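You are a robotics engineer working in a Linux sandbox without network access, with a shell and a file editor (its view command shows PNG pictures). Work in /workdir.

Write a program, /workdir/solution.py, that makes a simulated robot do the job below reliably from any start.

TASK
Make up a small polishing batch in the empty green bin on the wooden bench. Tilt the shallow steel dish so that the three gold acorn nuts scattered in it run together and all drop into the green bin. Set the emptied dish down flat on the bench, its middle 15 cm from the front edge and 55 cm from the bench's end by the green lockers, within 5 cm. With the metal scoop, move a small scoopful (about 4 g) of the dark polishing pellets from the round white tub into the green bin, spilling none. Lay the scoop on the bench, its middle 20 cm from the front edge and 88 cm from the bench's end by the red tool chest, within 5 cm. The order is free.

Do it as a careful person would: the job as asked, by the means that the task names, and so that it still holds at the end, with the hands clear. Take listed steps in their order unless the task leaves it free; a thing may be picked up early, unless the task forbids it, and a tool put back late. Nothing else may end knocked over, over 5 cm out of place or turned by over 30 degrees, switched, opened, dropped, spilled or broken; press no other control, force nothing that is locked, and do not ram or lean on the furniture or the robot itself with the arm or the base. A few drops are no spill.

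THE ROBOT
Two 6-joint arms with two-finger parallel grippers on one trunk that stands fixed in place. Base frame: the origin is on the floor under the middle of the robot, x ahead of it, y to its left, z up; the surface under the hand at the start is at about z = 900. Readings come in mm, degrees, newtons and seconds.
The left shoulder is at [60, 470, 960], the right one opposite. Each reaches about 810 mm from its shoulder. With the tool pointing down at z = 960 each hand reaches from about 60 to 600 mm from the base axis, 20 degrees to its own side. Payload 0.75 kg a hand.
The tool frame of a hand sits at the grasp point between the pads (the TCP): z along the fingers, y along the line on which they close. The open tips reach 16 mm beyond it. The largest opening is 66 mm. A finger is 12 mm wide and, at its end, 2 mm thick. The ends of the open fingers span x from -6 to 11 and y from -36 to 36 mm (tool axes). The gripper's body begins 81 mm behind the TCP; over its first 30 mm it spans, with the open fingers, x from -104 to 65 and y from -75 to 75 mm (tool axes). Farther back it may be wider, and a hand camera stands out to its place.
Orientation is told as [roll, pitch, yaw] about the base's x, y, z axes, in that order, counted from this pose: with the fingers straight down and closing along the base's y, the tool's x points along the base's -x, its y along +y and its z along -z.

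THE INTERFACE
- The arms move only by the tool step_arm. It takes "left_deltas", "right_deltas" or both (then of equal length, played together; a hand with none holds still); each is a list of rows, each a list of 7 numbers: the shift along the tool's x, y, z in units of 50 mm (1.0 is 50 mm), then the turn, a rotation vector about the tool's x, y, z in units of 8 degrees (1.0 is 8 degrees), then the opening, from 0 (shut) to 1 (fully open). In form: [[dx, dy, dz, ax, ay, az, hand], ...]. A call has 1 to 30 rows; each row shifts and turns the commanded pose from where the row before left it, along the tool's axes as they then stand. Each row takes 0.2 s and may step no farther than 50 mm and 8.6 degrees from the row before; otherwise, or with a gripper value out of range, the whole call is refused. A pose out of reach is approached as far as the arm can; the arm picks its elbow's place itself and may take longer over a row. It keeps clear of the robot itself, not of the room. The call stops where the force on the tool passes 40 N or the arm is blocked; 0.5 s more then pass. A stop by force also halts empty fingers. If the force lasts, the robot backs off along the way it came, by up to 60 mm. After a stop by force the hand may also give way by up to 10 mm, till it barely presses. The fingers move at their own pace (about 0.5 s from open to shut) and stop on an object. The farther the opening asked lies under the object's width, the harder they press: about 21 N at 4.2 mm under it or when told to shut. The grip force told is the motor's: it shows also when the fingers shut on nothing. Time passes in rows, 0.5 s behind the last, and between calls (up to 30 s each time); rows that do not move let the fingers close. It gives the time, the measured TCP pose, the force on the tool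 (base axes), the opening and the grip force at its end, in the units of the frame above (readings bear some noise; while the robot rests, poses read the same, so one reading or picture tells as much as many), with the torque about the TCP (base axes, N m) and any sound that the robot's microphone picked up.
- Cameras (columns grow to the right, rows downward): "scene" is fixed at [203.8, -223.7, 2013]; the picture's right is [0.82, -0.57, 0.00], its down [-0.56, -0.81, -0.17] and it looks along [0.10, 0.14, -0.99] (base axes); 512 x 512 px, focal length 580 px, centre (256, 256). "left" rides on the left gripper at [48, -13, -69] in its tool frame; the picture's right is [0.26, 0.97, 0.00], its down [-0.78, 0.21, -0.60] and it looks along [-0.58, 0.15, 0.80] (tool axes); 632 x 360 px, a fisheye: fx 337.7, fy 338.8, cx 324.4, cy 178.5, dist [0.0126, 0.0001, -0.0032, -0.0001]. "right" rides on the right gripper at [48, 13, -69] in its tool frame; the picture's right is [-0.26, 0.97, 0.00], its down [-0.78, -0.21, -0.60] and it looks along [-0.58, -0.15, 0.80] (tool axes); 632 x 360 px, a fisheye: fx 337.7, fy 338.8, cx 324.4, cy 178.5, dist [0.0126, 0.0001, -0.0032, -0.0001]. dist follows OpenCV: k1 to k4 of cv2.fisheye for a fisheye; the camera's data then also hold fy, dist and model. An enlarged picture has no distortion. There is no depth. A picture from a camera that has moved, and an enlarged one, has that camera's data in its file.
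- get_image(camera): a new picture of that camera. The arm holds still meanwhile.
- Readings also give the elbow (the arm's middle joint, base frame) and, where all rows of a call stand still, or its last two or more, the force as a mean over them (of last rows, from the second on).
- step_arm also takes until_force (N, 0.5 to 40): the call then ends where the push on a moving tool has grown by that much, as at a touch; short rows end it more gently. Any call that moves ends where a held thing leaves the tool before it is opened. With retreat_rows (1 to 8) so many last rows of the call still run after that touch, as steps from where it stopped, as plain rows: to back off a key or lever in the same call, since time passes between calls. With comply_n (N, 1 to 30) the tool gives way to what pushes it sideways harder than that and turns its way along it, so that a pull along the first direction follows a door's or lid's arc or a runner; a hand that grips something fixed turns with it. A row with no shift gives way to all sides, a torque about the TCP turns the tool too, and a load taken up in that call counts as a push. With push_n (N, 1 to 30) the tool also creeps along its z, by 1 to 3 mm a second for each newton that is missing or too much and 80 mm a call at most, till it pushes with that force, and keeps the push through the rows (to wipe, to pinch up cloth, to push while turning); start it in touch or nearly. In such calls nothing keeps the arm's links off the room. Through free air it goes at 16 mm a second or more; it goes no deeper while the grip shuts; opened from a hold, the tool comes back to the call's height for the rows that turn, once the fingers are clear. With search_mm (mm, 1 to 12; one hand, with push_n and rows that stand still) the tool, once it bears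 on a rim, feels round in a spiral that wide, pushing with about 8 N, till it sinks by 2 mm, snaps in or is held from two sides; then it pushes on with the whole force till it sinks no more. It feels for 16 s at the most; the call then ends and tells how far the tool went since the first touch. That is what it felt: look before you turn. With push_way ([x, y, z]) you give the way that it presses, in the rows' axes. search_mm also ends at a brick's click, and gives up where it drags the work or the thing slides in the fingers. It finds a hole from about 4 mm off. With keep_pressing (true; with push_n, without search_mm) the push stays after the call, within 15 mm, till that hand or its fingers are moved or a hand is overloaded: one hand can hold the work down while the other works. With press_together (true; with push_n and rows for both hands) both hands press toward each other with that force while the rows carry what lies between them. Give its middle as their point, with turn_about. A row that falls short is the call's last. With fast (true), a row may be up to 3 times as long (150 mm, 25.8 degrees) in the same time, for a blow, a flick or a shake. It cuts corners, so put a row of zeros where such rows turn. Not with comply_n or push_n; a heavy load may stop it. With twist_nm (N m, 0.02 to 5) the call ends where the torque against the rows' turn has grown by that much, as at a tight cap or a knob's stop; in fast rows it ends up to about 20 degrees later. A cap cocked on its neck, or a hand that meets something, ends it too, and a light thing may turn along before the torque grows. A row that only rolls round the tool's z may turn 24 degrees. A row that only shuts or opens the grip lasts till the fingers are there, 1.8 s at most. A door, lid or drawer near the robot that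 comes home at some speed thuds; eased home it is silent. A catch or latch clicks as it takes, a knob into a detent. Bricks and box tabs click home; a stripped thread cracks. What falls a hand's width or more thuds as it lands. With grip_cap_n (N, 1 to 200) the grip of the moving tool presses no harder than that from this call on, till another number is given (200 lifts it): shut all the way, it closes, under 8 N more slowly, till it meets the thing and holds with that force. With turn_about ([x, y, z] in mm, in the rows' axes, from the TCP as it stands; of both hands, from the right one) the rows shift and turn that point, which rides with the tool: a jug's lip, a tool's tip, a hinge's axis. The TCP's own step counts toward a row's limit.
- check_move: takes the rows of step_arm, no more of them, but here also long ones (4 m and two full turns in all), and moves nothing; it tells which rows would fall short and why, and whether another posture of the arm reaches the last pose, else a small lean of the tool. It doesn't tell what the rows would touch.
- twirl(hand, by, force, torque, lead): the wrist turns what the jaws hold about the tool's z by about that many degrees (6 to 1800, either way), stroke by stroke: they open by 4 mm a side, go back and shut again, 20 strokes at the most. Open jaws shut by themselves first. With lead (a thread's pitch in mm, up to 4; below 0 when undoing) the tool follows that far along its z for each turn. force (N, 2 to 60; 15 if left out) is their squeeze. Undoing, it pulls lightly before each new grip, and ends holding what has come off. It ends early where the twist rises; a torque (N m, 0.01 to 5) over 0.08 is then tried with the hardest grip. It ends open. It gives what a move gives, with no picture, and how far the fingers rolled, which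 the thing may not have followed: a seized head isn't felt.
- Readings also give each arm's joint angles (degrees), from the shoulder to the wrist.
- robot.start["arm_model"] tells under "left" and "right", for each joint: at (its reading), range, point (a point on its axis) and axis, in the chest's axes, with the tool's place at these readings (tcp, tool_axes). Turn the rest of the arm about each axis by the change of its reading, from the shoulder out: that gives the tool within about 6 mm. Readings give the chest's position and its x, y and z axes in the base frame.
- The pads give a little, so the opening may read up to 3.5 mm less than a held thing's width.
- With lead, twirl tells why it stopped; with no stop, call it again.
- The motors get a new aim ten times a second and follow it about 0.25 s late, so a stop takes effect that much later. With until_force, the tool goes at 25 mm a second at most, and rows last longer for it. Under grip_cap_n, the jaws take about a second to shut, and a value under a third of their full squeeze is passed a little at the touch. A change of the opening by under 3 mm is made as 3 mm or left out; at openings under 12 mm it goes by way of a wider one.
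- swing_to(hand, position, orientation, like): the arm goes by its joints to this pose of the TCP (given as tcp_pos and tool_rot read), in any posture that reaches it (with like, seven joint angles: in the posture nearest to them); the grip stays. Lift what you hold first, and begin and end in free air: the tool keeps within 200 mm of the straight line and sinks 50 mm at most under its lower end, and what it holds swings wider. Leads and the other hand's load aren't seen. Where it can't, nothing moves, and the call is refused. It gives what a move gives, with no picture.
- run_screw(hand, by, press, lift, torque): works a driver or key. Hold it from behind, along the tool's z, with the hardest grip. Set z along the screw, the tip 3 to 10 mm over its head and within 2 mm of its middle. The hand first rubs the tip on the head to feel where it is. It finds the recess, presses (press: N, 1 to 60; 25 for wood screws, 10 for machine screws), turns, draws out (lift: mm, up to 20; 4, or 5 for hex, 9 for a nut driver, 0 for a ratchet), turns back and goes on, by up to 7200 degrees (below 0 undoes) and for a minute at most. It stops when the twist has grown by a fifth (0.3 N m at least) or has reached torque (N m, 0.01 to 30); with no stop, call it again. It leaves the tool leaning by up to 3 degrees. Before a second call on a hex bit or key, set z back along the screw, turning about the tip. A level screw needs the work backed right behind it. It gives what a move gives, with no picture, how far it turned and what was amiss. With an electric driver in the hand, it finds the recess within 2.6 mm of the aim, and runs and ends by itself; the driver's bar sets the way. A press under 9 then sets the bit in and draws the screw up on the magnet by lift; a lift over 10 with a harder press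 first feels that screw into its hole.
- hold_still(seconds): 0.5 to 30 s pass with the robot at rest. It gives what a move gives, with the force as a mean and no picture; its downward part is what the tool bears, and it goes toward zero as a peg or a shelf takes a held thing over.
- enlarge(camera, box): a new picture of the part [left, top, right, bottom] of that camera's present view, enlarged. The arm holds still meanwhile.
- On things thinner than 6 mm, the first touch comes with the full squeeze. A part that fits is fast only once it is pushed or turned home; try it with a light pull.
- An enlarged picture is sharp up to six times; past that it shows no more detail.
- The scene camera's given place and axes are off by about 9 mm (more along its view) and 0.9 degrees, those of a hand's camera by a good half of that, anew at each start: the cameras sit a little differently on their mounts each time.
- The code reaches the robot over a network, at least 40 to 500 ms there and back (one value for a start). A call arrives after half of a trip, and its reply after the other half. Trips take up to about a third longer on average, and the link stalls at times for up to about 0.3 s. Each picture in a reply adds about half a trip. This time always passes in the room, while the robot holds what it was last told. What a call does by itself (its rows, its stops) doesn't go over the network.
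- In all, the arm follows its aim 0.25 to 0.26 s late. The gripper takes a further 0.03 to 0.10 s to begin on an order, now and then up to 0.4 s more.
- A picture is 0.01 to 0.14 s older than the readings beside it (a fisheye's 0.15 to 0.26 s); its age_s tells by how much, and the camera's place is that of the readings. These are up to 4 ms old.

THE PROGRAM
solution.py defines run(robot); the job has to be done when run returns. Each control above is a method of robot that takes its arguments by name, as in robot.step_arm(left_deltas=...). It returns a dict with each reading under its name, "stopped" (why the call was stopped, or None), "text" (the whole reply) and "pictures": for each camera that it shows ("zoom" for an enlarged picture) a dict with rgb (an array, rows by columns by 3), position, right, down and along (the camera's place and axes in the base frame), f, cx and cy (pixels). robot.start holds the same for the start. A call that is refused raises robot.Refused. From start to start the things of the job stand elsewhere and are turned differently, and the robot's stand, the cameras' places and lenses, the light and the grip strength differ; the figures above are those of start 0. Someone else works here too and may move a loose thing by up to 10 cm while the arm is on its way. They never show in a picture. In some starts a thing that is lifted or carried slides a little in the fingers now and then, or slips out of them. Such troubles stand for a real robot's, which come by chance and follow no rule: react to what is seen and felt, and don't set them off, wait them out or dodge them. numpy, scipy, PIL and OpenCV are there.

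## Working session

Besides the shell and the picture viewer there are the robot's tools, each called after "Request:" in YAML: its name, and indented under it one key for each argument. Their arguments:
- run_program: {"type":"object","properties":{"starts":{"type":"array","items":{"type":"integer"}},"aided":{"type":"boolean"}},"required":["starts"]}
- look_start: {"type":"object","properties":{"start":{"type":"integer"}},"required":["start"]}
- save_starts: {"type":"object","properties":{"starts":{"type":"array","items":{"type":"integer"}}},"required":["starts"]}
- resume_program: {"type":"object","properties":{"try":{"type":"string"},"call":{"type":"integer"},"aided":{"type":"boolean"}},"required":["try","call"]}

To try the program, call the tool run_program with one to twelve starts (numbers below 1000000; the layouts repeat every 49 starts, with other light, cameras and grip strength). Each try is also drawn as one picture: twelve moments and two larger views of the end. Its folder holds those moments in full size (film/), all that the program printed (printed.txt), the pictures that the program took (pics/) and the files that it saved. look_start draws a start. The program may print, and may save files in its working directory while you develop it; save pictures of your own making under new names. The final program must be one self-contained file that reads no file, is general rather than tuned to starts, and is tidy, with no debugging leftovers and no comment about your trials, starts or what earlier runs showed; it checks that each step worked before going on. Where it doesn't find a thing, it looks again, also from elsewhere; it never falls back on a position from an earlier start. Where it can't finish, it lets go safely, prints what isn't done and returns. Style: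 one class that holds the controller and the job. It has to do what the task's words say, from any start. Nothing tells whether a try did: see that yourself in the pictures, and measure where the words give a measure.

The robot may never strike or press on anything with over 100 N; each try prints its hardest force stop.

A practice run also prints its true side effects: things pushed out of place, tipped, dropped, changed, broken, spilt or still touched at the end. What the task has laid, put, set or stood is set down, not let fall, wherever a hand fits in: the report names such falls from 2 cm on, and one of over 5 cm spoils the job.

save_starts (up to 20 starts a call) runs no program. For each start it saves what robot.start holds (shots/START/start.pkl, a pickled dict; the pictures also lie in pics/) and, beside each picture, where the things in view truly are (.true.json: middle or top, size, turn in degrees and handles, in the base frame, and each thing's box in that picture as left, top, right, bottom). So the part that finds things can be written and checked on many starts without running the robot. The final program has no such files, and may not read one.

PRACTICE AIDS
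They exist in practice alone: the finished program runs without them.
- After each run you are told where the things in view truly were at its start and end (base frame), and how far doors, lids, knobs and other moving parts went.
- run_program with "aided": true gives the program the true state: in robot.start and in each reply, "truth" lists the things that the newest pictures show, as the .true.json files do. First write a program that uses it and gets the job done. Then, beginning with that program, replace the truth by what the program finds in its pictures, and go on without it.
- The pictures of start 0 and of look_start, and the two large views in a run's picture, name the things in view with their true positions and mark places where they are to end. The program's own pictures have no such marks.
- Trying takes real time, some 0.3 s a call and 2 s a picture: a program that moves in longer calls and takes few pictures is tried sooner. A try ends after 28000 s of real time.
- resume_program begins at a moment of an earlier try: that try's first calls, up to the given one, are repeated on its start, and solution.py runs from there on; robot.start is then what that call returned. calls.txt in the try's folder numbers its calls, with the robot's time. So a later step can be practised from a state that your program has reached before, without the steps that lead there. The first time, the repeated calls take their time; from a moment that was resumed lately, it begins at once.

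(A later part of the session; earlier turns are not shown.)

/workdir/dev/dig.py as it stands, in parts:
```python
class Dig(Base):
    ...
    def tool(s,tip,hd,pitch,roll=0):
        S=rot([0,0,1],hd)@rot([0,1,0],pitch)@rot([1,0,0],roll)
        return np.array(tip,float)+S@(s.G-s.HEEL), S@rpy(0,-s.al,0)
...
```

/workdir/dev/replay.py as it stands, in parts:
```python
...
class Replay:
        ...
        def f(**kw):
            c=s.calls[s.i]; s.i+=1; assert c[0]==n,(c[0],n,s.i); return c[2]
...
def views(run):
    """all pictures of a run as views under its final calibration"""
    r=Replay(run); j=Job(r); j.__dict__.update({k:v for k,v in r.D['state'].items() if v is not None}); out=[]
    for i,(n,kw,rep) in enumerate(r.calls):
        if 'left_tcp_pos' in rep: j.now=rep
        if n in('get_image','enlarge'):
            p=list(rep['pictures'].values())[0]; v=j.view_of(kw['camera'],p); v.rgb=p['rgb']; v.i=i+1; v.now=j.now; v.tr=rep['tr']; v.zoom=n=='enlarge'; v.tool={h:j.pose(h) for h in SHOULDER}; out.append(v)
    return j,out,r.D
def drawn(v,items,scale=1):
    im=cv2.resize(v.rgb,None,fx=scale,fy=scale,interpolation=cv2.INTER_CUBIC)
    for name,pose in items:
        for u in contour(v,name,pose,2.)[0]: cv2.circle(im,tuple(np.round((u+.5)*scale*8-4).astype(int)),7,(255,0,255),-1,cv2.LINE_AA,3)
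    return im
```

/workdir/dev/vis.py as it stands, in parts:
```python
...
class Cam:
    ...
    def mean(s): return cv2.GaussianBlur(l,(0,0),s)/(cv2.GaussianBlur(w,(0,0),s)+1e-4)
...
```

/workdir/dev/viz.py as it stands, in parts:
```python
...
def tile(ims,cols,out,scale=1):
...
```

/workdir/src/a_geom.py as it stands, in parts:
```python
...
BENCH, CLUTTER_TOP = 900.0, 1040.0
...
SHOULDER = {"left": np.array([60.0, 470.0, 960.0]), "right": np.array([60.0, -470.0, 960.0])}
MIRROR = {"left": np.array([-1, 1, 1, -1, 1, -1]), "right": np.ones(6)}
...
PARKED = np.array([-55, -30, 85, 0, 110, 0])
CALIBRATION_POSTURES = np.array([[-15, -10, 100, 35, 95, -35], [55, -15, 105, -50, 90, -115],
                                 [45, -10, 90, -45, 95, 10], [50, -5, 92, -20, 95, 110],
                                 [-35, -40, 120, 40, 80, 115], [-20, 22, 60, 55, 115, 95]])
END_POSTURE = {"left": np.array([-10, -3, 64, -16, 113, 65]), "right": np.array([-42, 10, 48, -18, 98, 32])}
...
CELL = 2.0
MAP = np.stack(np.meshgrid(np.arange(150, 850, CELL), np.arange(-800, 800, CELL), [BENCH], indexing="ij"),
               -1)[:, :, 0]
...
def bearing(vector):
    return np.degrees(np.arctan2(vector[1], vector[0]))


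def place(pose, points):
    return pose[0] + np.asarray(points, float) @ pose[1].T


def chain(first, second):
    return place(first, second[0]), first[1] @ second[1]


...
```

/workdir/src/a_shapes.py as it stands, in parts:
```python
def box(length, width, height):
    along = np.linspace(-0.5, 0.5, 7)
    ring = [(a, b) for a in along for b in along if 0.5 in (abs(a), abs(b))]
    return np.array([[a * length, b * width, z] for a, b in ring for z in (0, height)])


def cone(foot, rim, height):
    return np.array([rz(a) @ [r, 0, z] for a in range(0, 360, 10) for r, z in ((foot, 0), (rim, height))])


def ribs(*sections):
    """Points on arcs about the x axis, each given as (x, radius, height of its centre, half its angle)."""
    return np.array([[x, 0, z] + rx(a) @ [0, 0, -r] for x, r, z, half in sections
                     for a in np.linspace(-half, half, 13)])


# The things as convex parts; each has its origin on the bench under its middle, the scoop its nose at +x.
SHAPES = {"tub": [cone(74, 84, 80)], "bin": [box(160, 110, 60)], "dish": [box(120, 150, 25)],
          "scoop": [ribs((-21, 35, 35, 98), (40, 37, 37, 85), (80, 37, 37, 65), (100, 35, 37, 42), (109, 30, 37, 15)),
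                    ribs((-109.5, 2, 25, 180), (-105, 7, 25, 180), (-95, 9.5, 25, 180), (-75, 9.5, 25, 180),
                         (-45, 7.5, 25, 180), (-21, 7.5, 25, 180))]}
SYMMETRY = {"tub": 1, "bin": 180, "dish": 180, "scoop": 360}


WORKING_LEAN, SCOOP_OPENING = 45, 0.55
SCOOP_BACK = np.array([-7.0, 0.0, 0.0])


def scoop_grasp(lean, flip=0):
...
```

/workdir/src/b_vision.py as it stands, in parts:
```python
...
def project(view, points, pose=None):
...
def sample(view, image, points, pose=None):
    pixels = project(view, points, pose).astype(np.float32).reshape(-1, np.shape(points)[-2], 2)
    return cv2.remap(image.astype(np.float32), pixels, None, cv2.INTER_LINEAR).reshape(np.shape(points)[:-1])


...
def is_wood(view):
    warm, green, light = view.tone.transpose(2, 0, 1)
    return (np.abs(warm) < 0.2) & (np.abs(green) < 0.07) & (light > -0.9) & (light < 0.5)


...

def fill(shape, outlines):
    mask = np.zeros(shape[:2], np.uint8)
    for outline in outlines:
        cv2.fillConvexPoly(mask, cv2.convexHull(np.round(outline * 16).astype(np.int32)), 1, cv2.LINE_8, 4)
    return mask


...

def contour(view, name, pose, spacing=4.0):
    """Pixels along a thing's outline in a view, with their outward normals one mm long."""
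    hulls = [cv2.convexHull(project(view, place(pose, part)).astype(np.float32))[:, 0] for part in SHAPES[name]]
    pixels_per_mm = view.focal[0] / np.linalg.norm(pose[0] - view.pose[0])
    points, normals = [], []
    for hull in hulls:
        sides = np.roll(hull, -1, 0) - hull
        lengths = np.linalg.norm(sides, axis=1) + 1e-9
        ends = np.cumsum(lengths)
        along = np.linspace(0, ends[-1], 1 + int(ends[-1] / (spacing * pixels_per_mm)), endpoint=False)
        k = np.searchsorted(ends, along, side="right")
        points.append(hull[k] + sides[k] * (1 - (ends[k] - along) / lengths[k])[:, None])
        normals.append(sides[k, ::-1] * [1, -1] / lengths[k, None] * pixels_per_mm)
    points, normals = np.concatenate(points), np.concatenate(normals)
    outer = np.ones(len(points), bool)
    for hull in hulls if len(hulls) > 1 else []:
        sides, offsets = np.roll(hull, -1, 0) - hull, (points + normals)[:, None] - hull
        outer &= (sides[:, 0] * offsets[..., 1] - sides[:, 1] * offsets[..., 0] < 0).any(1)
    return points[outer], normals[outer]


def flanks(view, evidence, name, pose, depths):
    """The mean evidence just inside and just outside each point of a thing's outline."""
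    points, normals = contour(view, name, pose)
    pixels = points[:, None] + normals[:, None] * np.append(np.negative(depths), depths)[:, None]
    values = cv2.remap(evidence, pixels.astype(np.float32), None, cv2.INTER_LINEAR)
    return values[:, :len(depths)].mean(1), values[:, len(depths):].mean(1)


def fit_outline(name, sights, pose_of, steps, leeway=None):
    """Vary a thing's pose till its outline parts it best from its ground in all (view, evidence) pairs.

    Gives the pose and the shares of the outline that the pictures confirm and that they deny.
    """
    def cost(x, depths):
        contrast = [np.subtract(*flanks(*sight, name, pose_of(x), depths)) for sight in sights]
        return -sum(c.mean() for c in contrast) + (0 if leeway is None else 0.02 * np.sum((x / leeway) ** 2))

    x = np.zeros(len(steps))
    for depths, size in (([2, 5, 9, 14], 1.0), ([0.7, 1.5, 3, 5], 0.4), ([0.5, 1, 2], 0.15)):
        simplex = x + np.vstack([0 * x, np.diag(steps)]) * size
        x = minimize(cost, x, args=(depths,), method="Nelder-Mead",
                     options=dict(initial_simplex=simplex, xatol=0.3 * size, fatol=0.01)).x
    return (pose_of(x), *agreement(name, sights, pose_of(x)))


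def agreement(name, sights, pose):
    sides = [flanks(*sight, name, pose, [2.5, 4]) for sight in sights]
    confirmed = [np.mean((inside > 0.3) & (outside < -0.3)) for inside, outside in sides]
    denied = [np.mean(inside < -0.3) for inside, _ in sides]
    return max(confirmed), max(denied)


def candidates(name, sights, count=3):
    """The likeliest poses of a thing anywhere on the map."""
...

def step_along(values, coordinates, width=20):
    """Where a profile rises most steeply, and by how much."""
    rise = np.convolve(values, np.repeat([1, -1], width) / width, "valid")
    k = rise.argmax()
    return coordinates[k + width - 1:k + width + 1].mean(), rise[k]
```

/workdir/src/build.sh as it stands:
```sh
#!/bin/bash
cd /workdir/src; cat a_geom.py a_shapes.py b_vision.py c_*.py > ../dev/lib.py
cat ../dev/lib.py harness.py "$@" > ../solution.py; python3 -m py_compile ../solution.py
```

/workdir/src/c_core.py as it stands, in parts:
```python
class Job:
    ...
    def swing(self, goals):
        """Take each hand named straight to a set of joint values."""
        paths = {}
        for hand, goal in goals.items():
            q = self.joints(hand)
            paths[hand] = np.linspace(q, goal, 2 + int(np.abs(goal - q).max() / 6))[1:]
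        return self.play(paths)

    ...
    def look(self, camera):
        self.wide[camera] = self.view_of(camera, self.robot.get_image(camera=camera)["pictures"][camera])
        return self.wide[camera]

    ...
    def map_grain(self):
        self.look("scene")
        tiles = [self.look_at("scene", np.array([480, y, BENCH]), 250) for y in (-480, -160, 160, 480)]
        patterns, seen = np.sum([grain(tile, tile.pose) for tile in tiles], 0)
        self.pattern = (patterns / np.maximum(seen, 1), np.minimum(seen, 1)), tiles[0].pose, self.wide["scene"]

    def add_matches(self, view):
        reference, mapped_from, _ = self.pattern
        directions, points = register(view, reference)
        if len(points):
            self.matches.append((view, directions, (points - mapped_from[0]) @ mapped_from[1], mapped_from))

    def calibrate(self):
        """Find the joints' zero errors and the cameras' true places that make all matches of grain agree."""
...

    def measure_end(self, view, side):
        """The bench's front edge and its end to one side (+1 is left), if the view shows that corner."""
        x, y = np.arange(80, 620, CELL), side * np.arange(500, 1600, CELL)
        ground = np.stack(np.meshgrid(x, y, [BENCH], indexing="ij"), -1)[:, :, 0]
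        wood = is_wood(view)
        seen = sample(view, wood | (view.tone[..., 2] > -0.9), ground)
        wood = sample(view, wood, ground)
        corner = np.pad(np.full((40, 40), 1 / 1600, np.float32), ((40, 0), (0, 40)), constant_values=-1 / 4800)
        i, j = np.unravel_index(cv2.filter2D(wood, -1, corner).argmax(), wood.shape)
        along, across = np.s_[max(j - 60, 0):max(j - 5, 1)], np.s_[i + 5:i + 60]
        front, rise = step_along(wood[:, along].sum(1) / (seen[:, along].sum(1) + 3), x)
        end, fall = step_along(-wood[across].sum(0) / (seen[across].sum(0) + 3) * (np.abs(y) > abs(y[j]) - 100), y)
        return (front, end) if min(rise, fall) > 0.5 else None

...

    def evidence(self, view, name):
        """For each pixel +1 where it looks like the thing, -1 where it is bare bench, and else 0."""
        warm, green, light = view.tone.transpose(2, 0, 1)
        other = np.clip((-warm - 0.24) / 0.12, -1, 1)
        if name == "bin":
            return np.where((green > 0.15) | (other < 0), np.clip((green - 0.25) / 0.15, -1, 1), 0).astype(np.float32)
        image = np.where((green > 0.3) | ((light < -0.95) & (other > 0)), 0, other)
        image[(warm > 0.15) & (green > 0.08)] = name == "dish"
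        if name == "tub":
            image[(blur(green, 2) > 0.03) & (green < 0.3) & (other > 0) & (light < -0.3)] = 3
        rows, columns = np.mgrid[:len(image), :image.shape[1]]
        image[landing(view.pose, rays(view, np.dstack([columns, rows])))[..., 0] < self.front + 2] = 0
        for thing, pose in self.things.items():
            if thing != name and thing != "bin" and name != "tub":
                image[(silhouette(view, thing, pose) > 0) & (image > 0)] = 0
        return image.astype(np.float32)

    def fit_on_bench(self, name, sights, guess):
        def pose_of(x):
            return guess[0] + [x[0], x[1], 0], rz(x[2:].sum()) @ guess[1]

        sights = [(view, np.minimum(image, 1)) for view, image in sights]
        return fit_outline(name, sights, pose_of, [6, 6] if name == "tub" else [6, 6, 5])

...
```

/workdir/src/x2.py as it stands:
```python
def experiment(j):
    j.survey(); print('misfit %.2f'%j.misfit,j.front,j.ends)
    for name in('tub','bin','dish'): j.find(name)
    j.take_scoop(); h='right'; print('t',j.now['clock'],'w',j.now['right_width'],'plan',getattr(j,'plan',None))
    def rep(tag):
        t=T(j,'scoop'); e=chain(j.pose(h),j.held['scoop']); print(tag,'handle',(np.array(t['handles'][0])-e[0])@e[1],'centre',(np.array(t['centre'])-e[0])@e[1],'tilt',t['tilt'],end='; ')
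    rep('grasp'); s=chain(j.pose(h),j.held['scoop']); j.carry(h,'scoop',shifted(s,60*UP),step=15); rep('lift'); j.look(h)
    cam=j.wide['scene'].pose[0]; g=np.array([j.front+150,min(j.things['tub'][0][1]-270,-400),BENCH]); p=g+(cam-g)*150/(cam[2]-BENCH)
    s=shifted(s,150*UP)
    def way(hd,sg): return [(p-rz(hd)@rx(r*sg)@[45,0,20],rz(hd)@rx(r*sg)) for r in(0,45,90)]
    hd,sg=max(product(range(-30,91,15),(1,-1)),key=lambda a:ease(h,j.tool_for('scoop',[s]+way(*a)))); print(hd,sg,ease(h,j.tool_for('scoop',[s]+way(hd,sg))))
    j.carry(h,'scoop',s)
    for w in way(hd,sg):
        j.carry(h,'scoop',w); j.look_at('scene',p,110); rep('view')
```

```bash
cd /workdir/src; python3 - <<'EOF'
import re
p='a_shapes.py'; s=open(p).read()
a=s.index('# The things as convex parts'); b=s.index('WORKING_LEAN')
s=s[:a]+'''# The things as convex parts; each has its origin on the bench under its middle, the scoop its nose at +x.
BOWL = ribs((-21, 35, 35, 98), (40, 37, 37, 85), (80, 37, 37, 65), (100, 35, 37, 42), (109, 30, 37, 15))
HANDLE = ribs((-109.5, 2, 25, 180), (-105, 7, 25, 180), (-95, 9.5, 25, 180), (-75, 9.5, 25, 180),
              (-45, 7.5, 25, 180), (-21, 7.5, 25, 180))
SHAPES = {"tub": [cone(74, 84, 80)], "bin": [box(160, 110, 60)], "dish": [box(120, 150, 25)], "scoop": [BOWL, HANDLE]}
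# Steel walls mirror the bench, so only what lies within their rim is sure to look like steel.
FACES = {**SHAPES, "dish": [box(120, 150, 25)[1::2]],
         "scoop": [np.vstack([BOWL[::13], BOWL[12::13], BOWL[-13:]]), HANDLE]}
SYMMETRY = {"tub": 1, "bin": 180, "dish": 180, "scoop": 360}


'''+s[b:]
open(p,'w').write(s)

p='b_vision.py'; s=open(p).read()
s=s.replace('''def contour(view, name, pose, spacing=4.0):
    """Pixels along a thing's outline in a view, with their outward normals one mm long."""
    hulls = [cv2.convexHull(project(view, place(pose, part)).astype(np.float32))[:, 0] for part in SHAPES[name]]''','''def contour(view, parts, pose, spacing=4.0):
    """Pixels along the outline of some convex parts in a view, with their outward normals one mm long."""
    hulls = [cv2.convexHull(project(view, place(pose, part)).astype(np.float32))[:, 0] for part in parts]''')
a=s.index('def flanks'); b=s.index('def fit_outline')
s=s[:a]+'''def flanks(view, evidence, name, pose, depths):
    """The evidence just inside the outline of a thing's face, and just outside that of its body."""
    sides = []
    for parts, sign in ((FACES[name], -1), (SHAPES[name], 1)):
        points, normals = contour(view, parts, pose)
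        pixels = points[:, None] + sign * normals[:, None] * np.array(depths)[:, None]
        sides.append(cv2.remap(evidence, pixels.astype(np.float32), None, cv2.INTER_LINEAR).mean(1))
    return sides


'''+s[b:]
s=s.replace('''        contrast = [np.subtract(*flanks(*sight, name, pose_of(x), depths)) for sight in sights]
        return -sum(c.mean() for c in contrast) + (0 if leeway is None else 0.02 * np.sum((x / leeway) ** 2))''','''        sides = [flanks(*sight, name, pose_of(x), depths) for sight in sights]
        doubt = 0 if leeway is None else 0.02 * np.sum((x / leeway) ** 2)
        return sum(outside.mean() - inside.mean() for inside, outside in sides) + doubt''')
s=s.replace('''    confirmed = [np.mean((inside > 0.3) & (outside < -0.3)) for inside, outside in sides]''','''    confirmed = [min(np.mean(inside > 0.3), np.mean(outside < -0.3)) for inside, outside in sides]''')
s=s.replace('''def fill(shape, outlines):''','''def ground_at(x, y):
    return np.stack(np.meshgrid(x, y, [BENCH], indexing="ij"), -1)[:, :, 0]


def fill(shape, outlines):''')
a=s.index('def step_along')
s=s[:a]+'''def edge_along(found, seen, coordinates, width):
    """Where along the first axis the share of found among the seen cells rises, or None without a clear rise."""
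    found, seen = (np.convolve(cells.sum(1), np.ones(width), "valid") for cells in (found * seen, seen))
    share = np.where(seen > 10 * width, found / np.maximum(seen, 1), np.nan)
    rise = np.nan_to_num(share[width:] - share[:-width])
    k = rise.argmax()
    return coordinates[k + width - 1:k + width + 1].mean() if rise[k] > 0.4 else None
'''
open(p,'w').write(s)

p='c_core.py'; s=open(p).read()
a=s.index('    def measure_end'); b=s.index('    def evidence')
s=s[:a]+'''    def measure_front(self):
        view = self.look("scene")
        front = edge_along(sample(view, is_wood(view), MAP[:150]),
                           sample(view, np.ones(view.tone.shape[:2]), MAP[:150]), MAP[:, 0, 0], 10)
        if front is None:
            raise RuntimeError("the bench's front edge was not found")
        self.front = front

    def measure_end(self, hand):
        """Where the wood ends on a hand's side, if its camera shows that."""
        view, y = self.look(hand), np.sign(SHOULDER[hand][1]) * np.arange(1600, 500, -CELL)
        ground = ground_at(self.front + np.arange(15, 120, CELL), y).transpose(1, 0, 2)
        lit, warm = sample(view, view.tone[..., 2] > -0.9, ground) > 0.99, sample(view, view.tone[..., 0], ground)
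        wood = lit & (np.abs(warm) < 0.2)
        return edge_along(np.abs(warm - np.median(warm[wood])) < 0.14, lit, y, 20) if wood.sum() > 500 else None

    def survey(self):
        """Calibrate, and measure where the bench begins and ends."""
        self.swing({hand: PARKED * MIRROR[hand] for hand in SHOULDER})
        self.map_grain()
        for shift in ([0, 0, 0, 0, 0, 0], [12, 4, -4, 0, 0, 25], [-12, 8, -8, 0, 0, -25]):
            for posture in CALIBRATION_POSTURES:
                self.swing({hand: (posture + shift) * MIRROR[hand] for hand in SHOULDER})
                for hand in SHOULDER:
                    self.add_matches(self.look(hand))
            if self.calibrate():
                break
        else:
            raise RuntimeError("the cameras could not be calibrated")
        self.swing({hand: PARKED * MIRROR[hand] for hand in SHOULDER})
        self.measure_front()
        for shift in ([0, 0, 0, 0, 0, 0], [0, 0, 0, 0, -8, 30], [-10, 0, 0, 0, -8, -30]):
            missing = [hand for hand in SHOULDER if self.ends.get(hand) is None]
            if missing:
                self.swing({hand: (END_POSTURE[hand] + shift) * MIRROR[hand] for hand in missing})
                self.ends.update({hand: self.measure_end(hand) for hand in missing})
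        self.swing({hand: PARKED * MIRROR[hand] for hand in SHOULDER})
        if None in self.ends.values():
            raise RuntimeError("the bench's ends were not found")

'''+s[b:]
open(p,'w').write(s)
EOF
sed -i 's/def drawn(v,items,scale=1):/def drawn(v,items,scale=1,parts=FACES):/; s/contour(v,name,pose,2.)/contour(v,parts[name],pose,2.)/' ../dev/replay.py
./build.sh x2.py; cd ../dev; cat > r12.py <<'EOF'
from replay import *
ims=[]
for n in(1,14,27,32,39,47):
    j,V,D=views(f'016_start{n}')
    hv=[v for v in V if v.camera!='scene'][12:14]
    j.look=lambda c:[v for v in V if v.camera=='scene'][0]; j.measure_front(); out=[]
    for v in hv:
        j.look=lambda c:v; out.append(j.measure_end(v.camera))
    print(n,j.front,out)
    k=[i for i,v in enumerate(V) if v.camera=='right' and v.tool['right'][0][2]<1000]
    j.things.pop('scoop',None)
    pre=[u for u in V[:k[0]] if u.zoom][-1] if k else [v for v in V if v.i==36][0]
    S=[(pre,j.evidence(pre,'scoop'))]; p0=max((j.fit_on_bench('scoop',S,g) for g in candidates('scoop',S)),key=lambda f:f[1]-3*f[2])
    print('  ',p0[0][0],bearing(p0[0][1][:,0]).round(1),np.round(p0[1:],2)*100,pre.tr['flour scoop'][0]['handles'],place(p0[0],[-65,0,25]),pre.tr['flour scoop'][0]['yaw'])
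    ims.append(drawn(pre,[('scoop',p0[0])]))
    if not k: continue
    v=V[k[0]]; z=V[k[0]+1]
    S=[(u,j.evidence(u,'scoop')) for u in(z,v)]; p1=j.fit_on_bench('scoop',S,p0[0])
    print('   ->',p1[0][0],bearing(p1[0][1][:,0]).round(1),[np.round(agreement('scoop',[s],p1[0]),2)*100 for s in S])
tile(ims,3,'m.png',1)
EOF
python3 r12.py
```

```text
1 329.0 [np.float64(803.0), np.float64(-1303.0)]
   [ 481.1 -397.9  900. ] 74.7 [74.  0.] [[465.0, -463.0, 925.0]] [ 463.9 -460.6  925. ] -105.0
   -> [ 482.3 -387.2  900. ] 71.6 [array([ 8., 89.]), array([33., 16.])]
14 319.0 [np.float64(801.0), np.float64(-1297.0)]
   [ 532.2 -460.6  900. ] 124.8 [86.  0.] [[583.0, -509.0, 925.0]] [ 569.3 -514.   925. ] -55.0
   -> [ 532.4 -460.8  900. ] 125.1 [array([71.,  0.]), array([41.,  3.])]
27 229.0 [np.float64(909.0), np.float64(-1209.0)]
   [ 419.8 -345.1  900. ] 119.3 [76.  0.] [[451.0, -404.0, 925.0]] [ 451.6 -401.8  925. ] -62.0
   -> [ 420.7 -344.2  900. ] 117.8 [array([69.,  0.]), array([43.,  9.])]
32 235.0 [np.float64(855.0), np.float64(-1247.0)]
   [ 395. -370.  900.] -175.0 [64. 25.] [[455.0, -367.0, 925.0]] [ 459.7 -364.3  925. ] 5.0
39 271.0 [np.float64(905.0), np.float64(-1205.0)]
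   [ 429.1 -280.8  900. ] 28.4 [76.  0.] [[379.0, -310.0, 925.0]] [ 371.9 -311.7  925. ] -154.0
   -> [ 429.7 -280.1  900. ] 28.0 [array([40.,  0.]), array([42.,  5.])]
47 283.0 [np.float64(799.0), np.float64(-1301.0)]
   [ 333.5 -429.5  900. ] -77.1 [76.  1.] [[319.0, -365.0, 925.0]] [ 319.  -366.2  925. ] 101.0
   -> [ 333.7 -427.7  900. ] -76.8 [array([50.,  2.]), array([38.,  0.])]
```

View /workdir/dev/m.png

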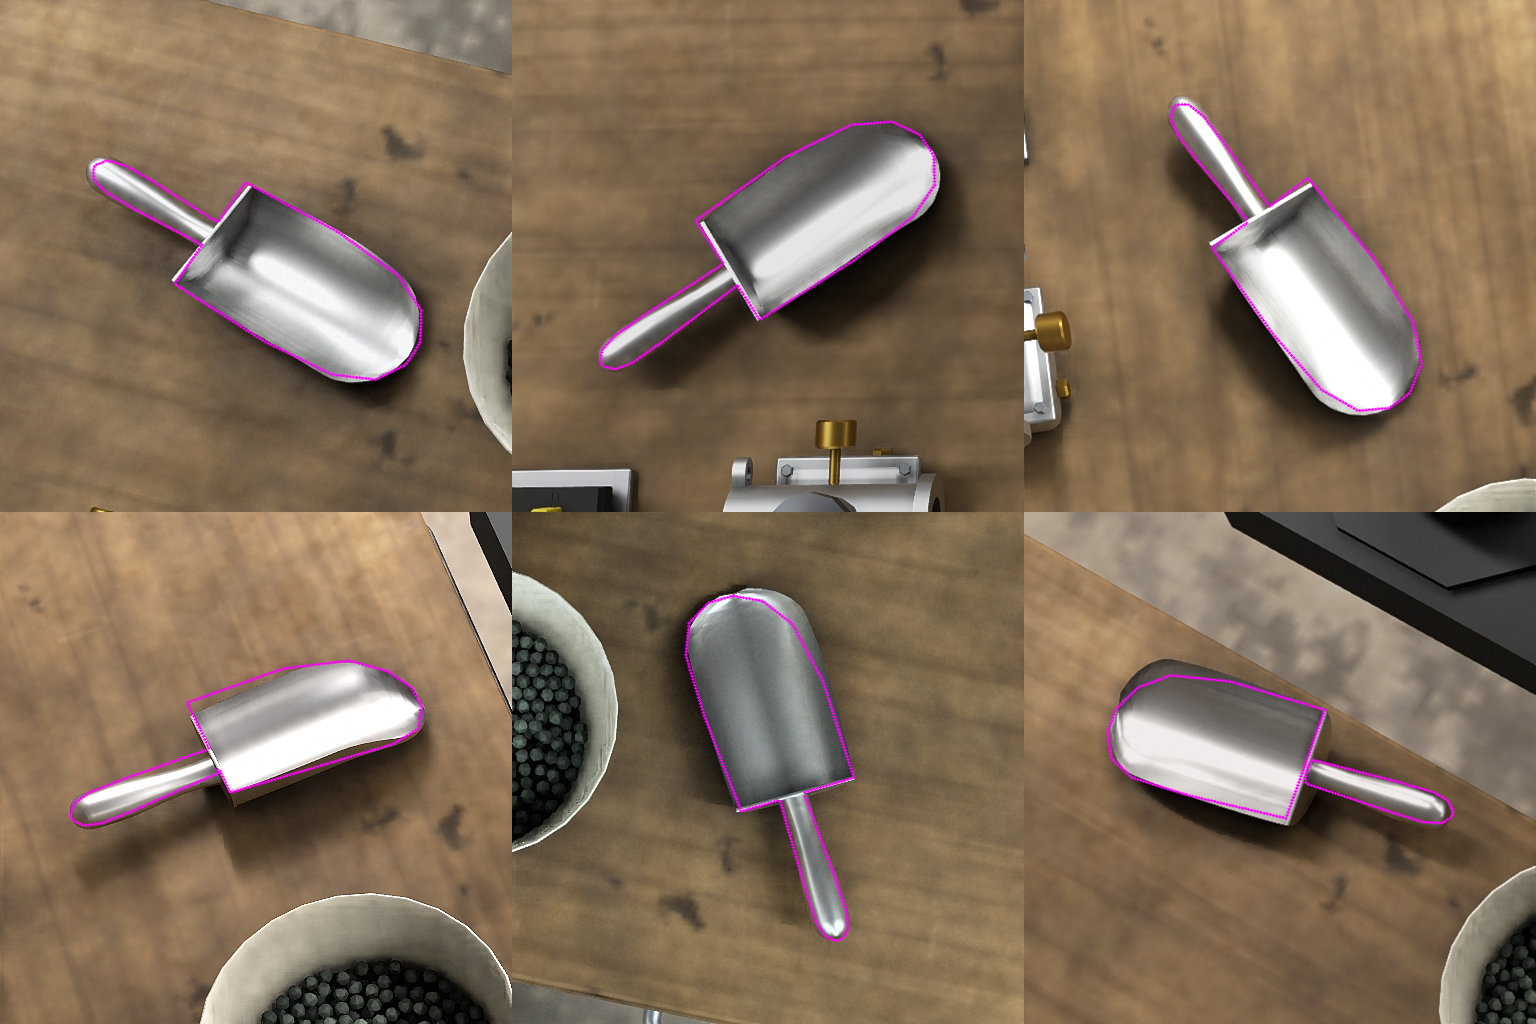

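```bash
cd /workdir/src; sed -i 's/sides = \[flanks(\*sight, name, pose, \[2.5, 4\]) for sight in sights\]/sides = [flanks(*sight, name, pose, [4, 6]) for sight in sights]/' b_vision.py; ./build.sh x2.py; cd ../dev; python3 r12.py | grep -A1 '^32'
```

```text
32 235.0 [np.float64(855.0), np.float64(-1247.0)]
   [ 395. -370.  900.] -175.0 [81.  6.] [[455.0, -367.0, 925.0]] [ 459.7 -364.3  925. ] 5.0
```

Request:
run_program:
  starts: [32,1,39,47]
  aided: true

```text
start 32: the program ran to its end; ended at 185 s after 140 calls; force stops 0; side effects: none; picture: runs/017_start32/film.png
truly, at the start (base frame, mm): parts dish middle [370.0, 200.0, 912.0], turned 0.0 degrees; finished bin middle [370.0, 30.0, 930.0], turned 90.0 degrees; tarnished acorn nut middle [340.0, 220.0, 919.0], turned 0.0 degrees; tarnished acorn nut middle [370.0, 175.0, 919.0], turned 0.0 degrees; tarnished acorn nut middle [400.0, 220.0, 919.0], turned 0.0 degrees; flour scoop middle [390.0, -374.0, 921.0], turned 5.0 degrees; tub of tumbling media middle [390.0, -144.0, 940.0], turned 92.0 degrees; idle screw middle [549.0, -350.0, 970.0], turned to 0.0 degrees (shut 0.0, open 180.0); carburettor top middle [600.0, -350.0, 1025.0], turned -90.0 degrees; new spark plug middle [590.0, 460.0, 944.0], turned 0.0 degrees; used spark plug middle [590.0, 420.0, 944.0], turned 0.0 degrees; horn fuse middle [600.0, -514.0, 937.0], turned -90.0 degrees; sooty spark plug middle [590.0, 380.0, 944.0], turned 0.0 degrees; choke knob middle [628.0, -388.0, 998.0], slid to -0.0 (shut 0.0, open 15.0); lamp fuse middle [600.0, -560.0, 937.0], turned -90.0 degrees; spark plug rack middle [590.0, 400.0, 912.0], turned -90.0 degrees
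truly, at the end (base frame, mm): parts dish middle [370.0, 200.0, 912.0], turned 0.0 degrees; finished bin middle [370.0, 30.0, 930.0], turned 90.0 degrees; tarnished acorn nut middle [340.0, 220.0, 919.0], turned 0.0 degrees; tarnished acorn nut middle [370.0, 175.0, 919.0], turned 0.0 degrees; tarnished acorn nut middle [400.0, 220.0, 919.0], turned 0.0 degrees; flour scoop middle [341.0, -511.0, 921.0], turned -101.0 degrees; tub of tumbling media middle [390.0, -144.0, 940.0], turned 92.0 degrees; bearing drawer middle [390.0, -444.0, 767.0], slid to 0.0 (shut 0.0, open 304.0); lamp fuse middle [600.0, -560.0, 937.0], turned -90.0 degrees; horn fuse middle [600.0, -514.0, 937.0], turned -90.0 degrees; fan fuse middle [600.0, -606.0, 937.0], turned -90.0 degrees; fuse block middle [600.0, -560.0, 915.0], turned -90.0 degrees; idle screw middle [549.0, -350.0, 970.0], turned to 0.0 degrees (shut 0.0, open 180.0); carburettor middle [606.0, -350.0, 957.0], turned -90.0 degrees; carburettor top middle [600.0, -350.0, 1025.0], turned -90.0 degrees; choke knob middle [628.0, -388.0, 998.0], slid to -0.0 (shut 0.0, open 15.0)
truly, parts that move: idle screw turns from 0 (shut) to 180 (open) degrees: 0 at the start, 0 to 0 on the way, 0 at the end; choke knob slides from 0 (shut) to 15 (open) mm: -0 at the start, -0 to -0 on the way, -0 at the end; remote button slides from 0 (shut) to 5 (open) mm: -0 at the start, -0 to -0 on the way, -0 at the end; bearing drawer slides from 0 (shut) to 304 (open) mm: 0 at the start, 0 to 0 on the way, 0 at the end
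misfit 0.45 235.0 {'left': np.float64(845.0), 'right': np.float64(-1243.0)}
Traceback (most recent call last):
  File "solution.py", line 772, in run
    try: experiment(j)
         ~~~~~~~~~~^^^
  File "solution.py", line 778, in experiment
    j.take_scoop(); h='right'; print('t',j.now['clock'],'w',j.now['right_width'],'plan',getattr(j,'plan',None))
    ~~~~~~~~~~~~^^
  File "solution.py", line 749, in take_scoop
    raise RuntimeError("the scoop could not be taken up")
RuntimeError: the scoop could not be taken up

start 1: the program ran to its end; ended at 76 s after 63 calls; force stops 0; side effects: media scoop is still touched; picture: runs/017_start1/film.png
truly, at the start (base frame, mm): parts dish middle [470.0, 150.0, 912.0], turned 0.0 degrees; finished bin middle [452.0, 5.0, 930.0], turned -89.0 degrees; tarnished acorn nut middle [440.0, 170.0, 919.0], turned 0.0 degrees; tarnished acorn nut middle [470.0, 125.0, 919.0], turned 0.0 degrees; tarnished acorn nut middle [500.0, 170.0, 919.0], turned 0.0 degrees; main bench top top [730.0, -250.0, 900.0], turned -90.0 degrees; flour scoop middle [481.0, -399.0, 921.0], turned -105.0 degrees; tub of tumbling media middle [483.0, -163.0, 940.0], turned -170.0 degrees; idle screw middle [649.0, -400.0, 970.0], turned to 0.0 degrees (shut 0.0, open 180.0); carburettor top middle [700.0, -400.0, 1025.0], turned -90.0 degrees; relay drawer middle [490.0, 483.0, 767.0], slid to 0.0 (shut 0.0, open 304.0); bearing drawer middle [490.0, -494.0, 767.0], slid to 0.0 (shut 0.0, open 304.0); hex bolt middle [630.0, 650.0, 924.0], turned 17.0 degrees
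truly, at the end (base frame, mm): parts dish middle [470.0, 150.0, 912.0], turned 0.0 degrees; finished bin middle [452.0, 5.0, 930.0], turned -89.0 degrees; tarnished acorn nut middle [440.0, 170.0, 919.0], turned 0.0 degrees; tarnished acorn nut middle [470.0, 125.0, 919.0], turned 0.0 degrees; tarnished acorn nut middle [500.0, 170.0, 919.0], turned 0.0 degrees; main bench top top [730.0, -250.0, 900.0], turned -90.0 degrees; flour scoop middle [458.0, -382.0, 1051.0], turned -132.0 degrees; tub of tumbling media middle [483.0, -163.0, 940.0], turned -170.0 degrees; idle screw middle [649.0, -400.0, 970.0], turned to 0.0 degrees (shut 0.0, open 180.0); carburettor top middle [700.0, -400.0, 1025.0], turned -90.0 degrees; carburettor middle [706.0, -400.0, 957.0], turned -90.0 degrees; choke knob middle [728.0, -438.0, 998.0], slid to -0.0 (shut 0.0, open 15.0); horn fuse middle [700.0, -564.0, 937.0], turned -90.0 degrees; lamp fuse middle [700.0, -610.0, 937.0], turned -90.0 degrees; fuse block middle [700.0, -610.0, 915.0], turned -90.0 degrees; cylinder head middle [688.0, -150.0, 947.0], turned -90.0 degrees
truly, parts that move: idle screw turns from 0 (shut) to 180 (open) degrees: 0 at the start, 0 to 0 on the way, 0 at the end; relay drawer slides from 0 (shut) to 304 (open) mm: 0 at the start, 0 to 0 on the way, 0 at the end; bearing drawer slides from 0 (shut) to 304 (open) mm: 0 at the start, 0 to 0 on the way, 0 at the end; choke knob slides from 0 (shut) to 15 (open) mm: -0 at the start, -0 to -0 on the way, -0 at the end
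misfit 0.86 329.0 {'left': np.float64(797.0), 'right': np.float64(-1301.0)}
t 65.9 w 15.7 plan None
grasp handle [-64.3  -0.2  24.8] centre [ 1.   0.4 20.6] tilt 0; lift handle [-59.5  -1.2  31. ] centre [1.8 1.7 8.8] tilt 17; 30 1 27.882448476816435
view handle [-59.7   0.8  31.9] centre [1.6 3.  8.2] tilt 16; view handle [-58.5   0.5  31.8] centre [1.9 2.5 8.8] tilt 47; view handle [-59.4   0.   32. ] centre [1.8 2.  8.7] tilt 90;

start 39: the program ran to its end; ended at 94 s after 77 calls; force stops 0; side effects: media scoop is still touched; picture: runs/017_start39/film.png
truly, at the start (base frame, mm): parts dish middle [420.0, 250.0, 912.0], turned 0.0 degrees; finished bin middle [420.0, 80.0, 930.0], turned 90.0 degrees; tarnished acorn nut middle [390.0, 270.0, 919.0], turned 0.0 degrees; tarnished acorn nut middle [420.0, 225.0, 919.0], turned 0.0 degrees; tarnished acorn nut middle [450.0, 270.0, 919.0], turned 0.0 degrees; main bench top top [680.0, -150.0, 900.0], turned -90.0 degrees; flour scoop middle [437.0, -280.0, 921.0], turned -154.0 degrees; tub of tumbling media middle [420.0, -90.0, 940.0], turned 0.0 degrees; idle screw middle [599.0, -300.0, 970.0], turned to 0.0 degrees (shut 0.0, open 180.0); used spark plug middle [640.0, 470.0, 944.0], turned 0.0 degrees; new spark plug middle [640.0, 510.0, 944.0], turned 0.0 degrees; sooty spark plug middle [640.0, 430.0, 944.0], turned 0.0 degrees; horn fuse middle [650.0, -464.0, 937.0], turned -90.0 degrees; lamp fuse middle [650.0, -510.0, 937.0], turned -90.0 degrees; carburettor top middle [650.0, -300.0, 1025.0], turned -90.0 degrees; fan fuse middle [650.0, -556.0, 937.0], turned -90.0 degrees
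truly, at the end (base frame, mm): parts dish middle [420.0, 250.0, 912.0], turned 0.0 degrees; finished bin middle [420.0, 80.0, 930.0], turned 90.0 degrees; tarnished acorn nut middle [390.0, 270.0, 919.0], turned 0.0 degrees; tarnished acorn nut middle [420.0, 225.0, 919.0], turned 0.0 degrees; tarnished acorn nut middle [450.0, 270.0, 919.0], turned 0.0 degrees; main bench top top [680.0, -150.0, 900.0], turned -90.0 degrees; flour scoop middle [365.0, -381.0, 1053.0], turned -151.0 degrees; tub of tumbling media middle [420.0, -90.0, 940.0], turned 0.0 degrees; idle screw middle [599.0, -300.0, 970.0], turned to 0.0 degrees (shut 0.0, open 180.0); bearing drawer middle [440.0, -394.0, 767.0], slid to 0.0 (shut 0.0, open 304.0); carburettor top middle [650.0, -300.0, 1025.0], turned -90.0 degrees; horn fuse middle [650.0, -464.0, 937.0], turned -90.0 degrees; carburettor middle [656.0, -300.0, 957.0], turned -90.0 degrees; lamp fuse middle [650.0, -510.0, 937.0], turned -90.0 degrees; choke knob middle [678.0, -338.0, 998.0], slid to -0.0 (shut 0.0, open 15.0); fuse block middle [650.0, -510.0, 915.0], turned -90.0 degrees
truly, parts that move: idle screw turns from 0 (shut) to 180 (open) degrees: 0 at the start, 0 to 0 on the way, 0 at the end; bearing drawer slides from 0 (shut) to 304 (open) mm: 0 at the start, 0 to 0 on the way, 0 at the end; choke knob slides from 0 (shut) to 15 (open) mm: -0 at the start, -0 to -0 on the way, -0 at the end; fuse drawer slides from 0 (shut) to 304 (open) mm: 0 at the start, 0 to 0 on the way, 0 at the end; relay drawer slides from 0 (shut) to 304 (open) mm: 0 at the start, 0 to 0 on the way, 0 at the end
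misfit 0.69 273.0 {'left': np.float64(903.0), 'right': np.float64(-1199.0)}
t 84.4 w 15.6 plan 27.47204472732056
grasp handle [-61.   -2.1  24.3] centre [ 4.3 -2.5 20.1] tilt 3; lift handle [-60.9  -3.   23.9] centre [ 4.9 -2.8 20.2] tilt 2; 30 1 23.5964062557389
view handle [-59.3   1.   25.6] centre [ 6.5  0.8 21.9] tilt 3; view handle [-59.5   0.4  26.3] centre [ 5.6  1.2 22.5] tilt 42; view handle [-59.9   2.2  26.5] centre [ 5.7  2.4 22.7] tilt 87;

start 47: the program ran to its end; ended at 145 s after 107 calls; force stops 0; side effects: media scoop is still touched; picture: runs/017_start47/film.png
truly, at the start (base frame, mm): parts dish middle [420.0, 150.0, 912.0], turned 0.0 degrees; finished bin middle [420.0, -20.0, 930.0], turned 90.0 degrees; tarnished acorn nut middle [390.0, 170.0, 919.0], turned 0.0 degrees; tarnished acorn nut middle [420.0, 125.0, 919.0], turned 0.0 degrees; tarnished acorn nut middle [450.0, 170.0, 919.0], turned 0.0 degrees; main bench top top [680.0, -250.0, 900.0], turned -90.0 degrees; flour scoop middle [332.0, -429.0, 921.0], turned 101.0 degrees; tub of tumbling media middle [372.0, -183.0, 940.0], turned -5.0 degrees; new spark plug middle [640.0, 410.0, 944.0], turned 0.0 degrees; hex bolt middle [580.0, 650.0, 924.0], turned 17.0 degrees; relay drawer middle [440.0, 483.0, 767.0], slid to 0.0 (shut 0.0, open 304.0); used spark plug middle [640.0, 370.0, 944.0], turned 0.0 degrees; sooty spark plug middle [640.0, 330.0, 944.0], turned 0.0 degrees; fitted spark plug middle [650.0, -115.0, 1001.0], turned -90.0 degrees; spark plug rack middle [640.0, 350.0, 912.0], turned -90.0 degrees; idle screw middle [599.0, -400.0, 970.0], turned to 0.0 degrees (shut 0.0, open 180.0)
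truly, at the end (base frame, mm): parts dish middle [420.0, 150.0, 912.0], turned 0.0 degrees; finished bin middle [420.0, -20.0, 930.0], turned 90.0 degrees; tarnished acorn nut middle [390.0, 170.0, 919.0], turned 0.0 degrees; tarnished acorn nut middle [420.0, 125.0, 919.0], turned 0.0 degrees; tarnished acorn nut middle [450.0, 170.0, 919.0], turned 0.0 degrees; main bench top top [680.0, -250.0, 900.0], turned -90.0 degrees; flour scoop middle [400.0, -396.0, 1047.0], turned 180.0 degrees; tub of tumbling media middle [372.0, -183.0, 940.0], turned -5.0 degrees; idle screw middle [599.0, -400.0, 970.0], turned to 0.0 degrees (shut 0.0, open 180.0); carburettor top middle [650.0, -400.0, 1025.0], turned -90.0 degrees; carburettor middle [656.0, -400.0, 957.0], turned -90.0 degrees; choke knob middle [678.0, -438.0, 998.0], slid to -0.0 (shut 0.0, open 15.0); horn fuse middle [650.0, -564.0, 937.0], turned -90.0 degrees; lamp fuse middle [650.0, -610.0, 937.0], turned -90.0 degrees; fuse block middle [650.0, -610.0, 915.0], turned -90.0 degrees; cylinder head middle [638.0, -150.0, 947.0], turned -90.0 degrees
truly, parts that move: relay drawer slides from 0 (shut) to 304 (open) mm: 0 at the start, 0 to 0 on the way, 0 at the end; idle screw turns from 0 (shut) to 180 (open) degrees: 0 at the start, 0 to 0 on the way, 0 at the end; choke knob slides from 0 (shut) to 15 (open) mm: -0 at the start, -0 to -0 on the way, -0 at the end; bearing drawer slides from 0 (shut) to 304 (open) mm: 0 at the start, 0 to 0 on the way, 0 at the end; radiator fan rotor turns from 0 (shut) to 360 (open) degrees: 0 at the start, 0 to 0 on the way, 0 at the end; bleeder vent button slides from 0 (shut) to 5 (open) mm: -0 at the start, -0 to -0 on the way, -0 at the end
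misfit 0.44 283.0 {'left': np.float64(799.0), 'right': np.float64(-1303.0)}
t 134.1 w 16.3 plan -13.50450511802579
grasp handle [-67.4  -1.2  23.1] centre [-1.4  2.3 19.9] tilt 21; lift handle [-67.2  -0.7  23.4] centre [-1.5  2.1 19.5] tilt 20; 0 -1 28.61340425395187
view handle [-68.    0.7  24.3] centre [-3.   3.7 20. ] tilt 20; view handle [-68.   -0.4  25.1] centre [-2.   2.9 21.1] tilt 25; view handle [-67.6  -1.4  24.8] centre [-2.6  2.4 21.5] tilt 70;
```

```bash
cd /workdir/dev; cat > r13.py <<'EOF'
from replay import *
ims=[];hs=[]
for n in(1,39,47):
    j,V,D=views(f'017_start{n}')
    for v in V[-3:]: ims.append(drawn(v,[('scoop',chain(v.tool['right'],j.held['scoop']))],parts=SHAPES))
    hs.append(V[-4].rgb)
tile(ims,3,'m.png',.9); tile(hs,3,'m2.png',.8)
for n in(32,47):
    D=pickle.load(open(f'/workdir/runs/017_start{n}/log.pkl','rb')); last=None
    for i,(name,kw,rep) in enumerate(D['calls']):
        t=rep['tr'].get('flour scoop')
        if t:
            c=(t[0]['centre'],t[0]['yaw'],t[0]['tilt'])
            if last is None or np.abs(np.array([*c[0],c[1],c[2]])-last).max()>2: print(n,i+1,name,rep.get('clock'),c,'hand',rep.get('right_tcp_pos'),rep.get('right_tool_rot'),rep.get('right_width')); last=np.array([*c[0],c[1],c[2]])
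EOF
python3 r13.py
```

```text
32 1 step_arm 2.6 ([390.0, -374.0, 921.0], 5.0, 0) hand [172.0, -632.2, 1229.9] [0.9, -14.8, -55.4] 66.0
32 53 step_arm 67.7 ([388.0, -482.0, 958.0], -91.0, 1) hand [389.0, -519.6, 955.1] [-1.5, 0.0, -88.7] 13.4
32 54 step_arm 68.7 ([386.0, -482.0, 939.0], -90.0, 2) hand [387.7, -519.1, 937.0] [-0.9, -0.7, -88.5] 13.4
32 55 step_arm 70.3 ([388.0, -482.0, 921.0], -90.0, 1) hand [390.0, -519.2, 919.5] [-1.5, -0.6, -88.4] 13.4
32 64 step_arm 87.0 ([339.0, -511.0, 921.0], -101.0, 17) hand [390.0, -519.7, 979.1] [0.4, -44.8, 91.8] 36.6
32 65 get_image None ([331.0, -509.0, 920.0], -101.0, 6) hand None None None
32 66 enlarge None ([338.0, -510.0, 921.0], -101.0, 14) hand None None None
32 67 get_image None ([341.0, -511.0, 921.0], -101.0, 23) hand None None None
47 1 step_arm 4.2 ([332.0, -429.0, 921.0], 101.0, 0) hand [171.3, -634.7, 1226.0] [0.9, -14.7, -55.1] 66.0
47 54 step_arm 76.2 ([476.0, -509.0, 952.0], 119.0, 1) hand [458.1, -482.2, 952.5] [-1.1, -14.9, -60.2] 14.5
47 55 step_arm 77.3 ([475.0, -513.0, 939.0], 118.0, 1) hand [457.9, -485.6, 939.2] [-0.4, -16.1, -60.4] 14.5
47 56 step_arm 79.1 ([473.0, -506.0, 921.0], 119.0, 1) hand [456.1, -479.0, 920.6] [-0.6, -15.7, -60.0] 14.5
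47 77 step_arm 105.4 ([481.0, -505.0, 921.0], 119.0, 8) hand [464.4, -477.8, 927.9] [1.5, -31.3, -61.0] 16.9
47 78 step_arm 107.9 ([467.0, -507.0, 945.0], 149.0, 10) hand [438.5, -492.0, 951.3] [-1.2, -29.1, -30.2] 16.9
47 79 step_arm 109.0 ([473.0, -508.0, 932.0], 150.0, 9) hand [444.0, -493.0, 937.7] [0.0, -30.2, -30.1] 16.9
47 80 step_arm 110.7 ([475.0, -506.0, 921.0], 151.0, 10) hand [445.9, -491.2, 926.2] [-0.1, -31.1, -29.9] 16.8
47 81 step_arm 112.8 ([471.0, -514.0, 921.0], 150.0, 17) hand [446.0, -491.3, 926.2] [0.0, -31.2, -30.2] 35.8
47 82 step_arm 114.7 ([470.0, -516.0, 921.0], 150.0, 21) hand [440.4, -488.9, 988.9] [-1.1, -29.7, -29.9] 35.8
47 99 step_arm 135.8 ([468.0, -521.0, 977.0], 150.0, 20) hand [437.9, -504.3, 979.6] [-1.1, -45.2, -30.1] 16.2
47 101 step_arm 137.6 ([468.0, -513.0, 1071.0], 151.0, 21) hand [437.0, -497.9, 1073.4] [0.0, -45.3, -30.1] 16.2
47 102 step_arm 139.5 ([402.0, -396.0, 1051.0], -179.0, 20) hand [367.9, -399.4, 1052.1] [-0.6, -45.1, 0.1] 16.2
47 104 step_arm 142.1 ([399.0, -396.0, 1051.0], 180.0, 25) hand [365.6, -396.1, 1056.0] [-55.4, -31.0, 34.9] 16.2
47 106 step_arm 144.7 ([400.0, -396.0, 1047.0], 180.0, 70) hand [366.9, -392.2, 1052.7] [-91.2, -0.7, 45.9] 16.2
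```

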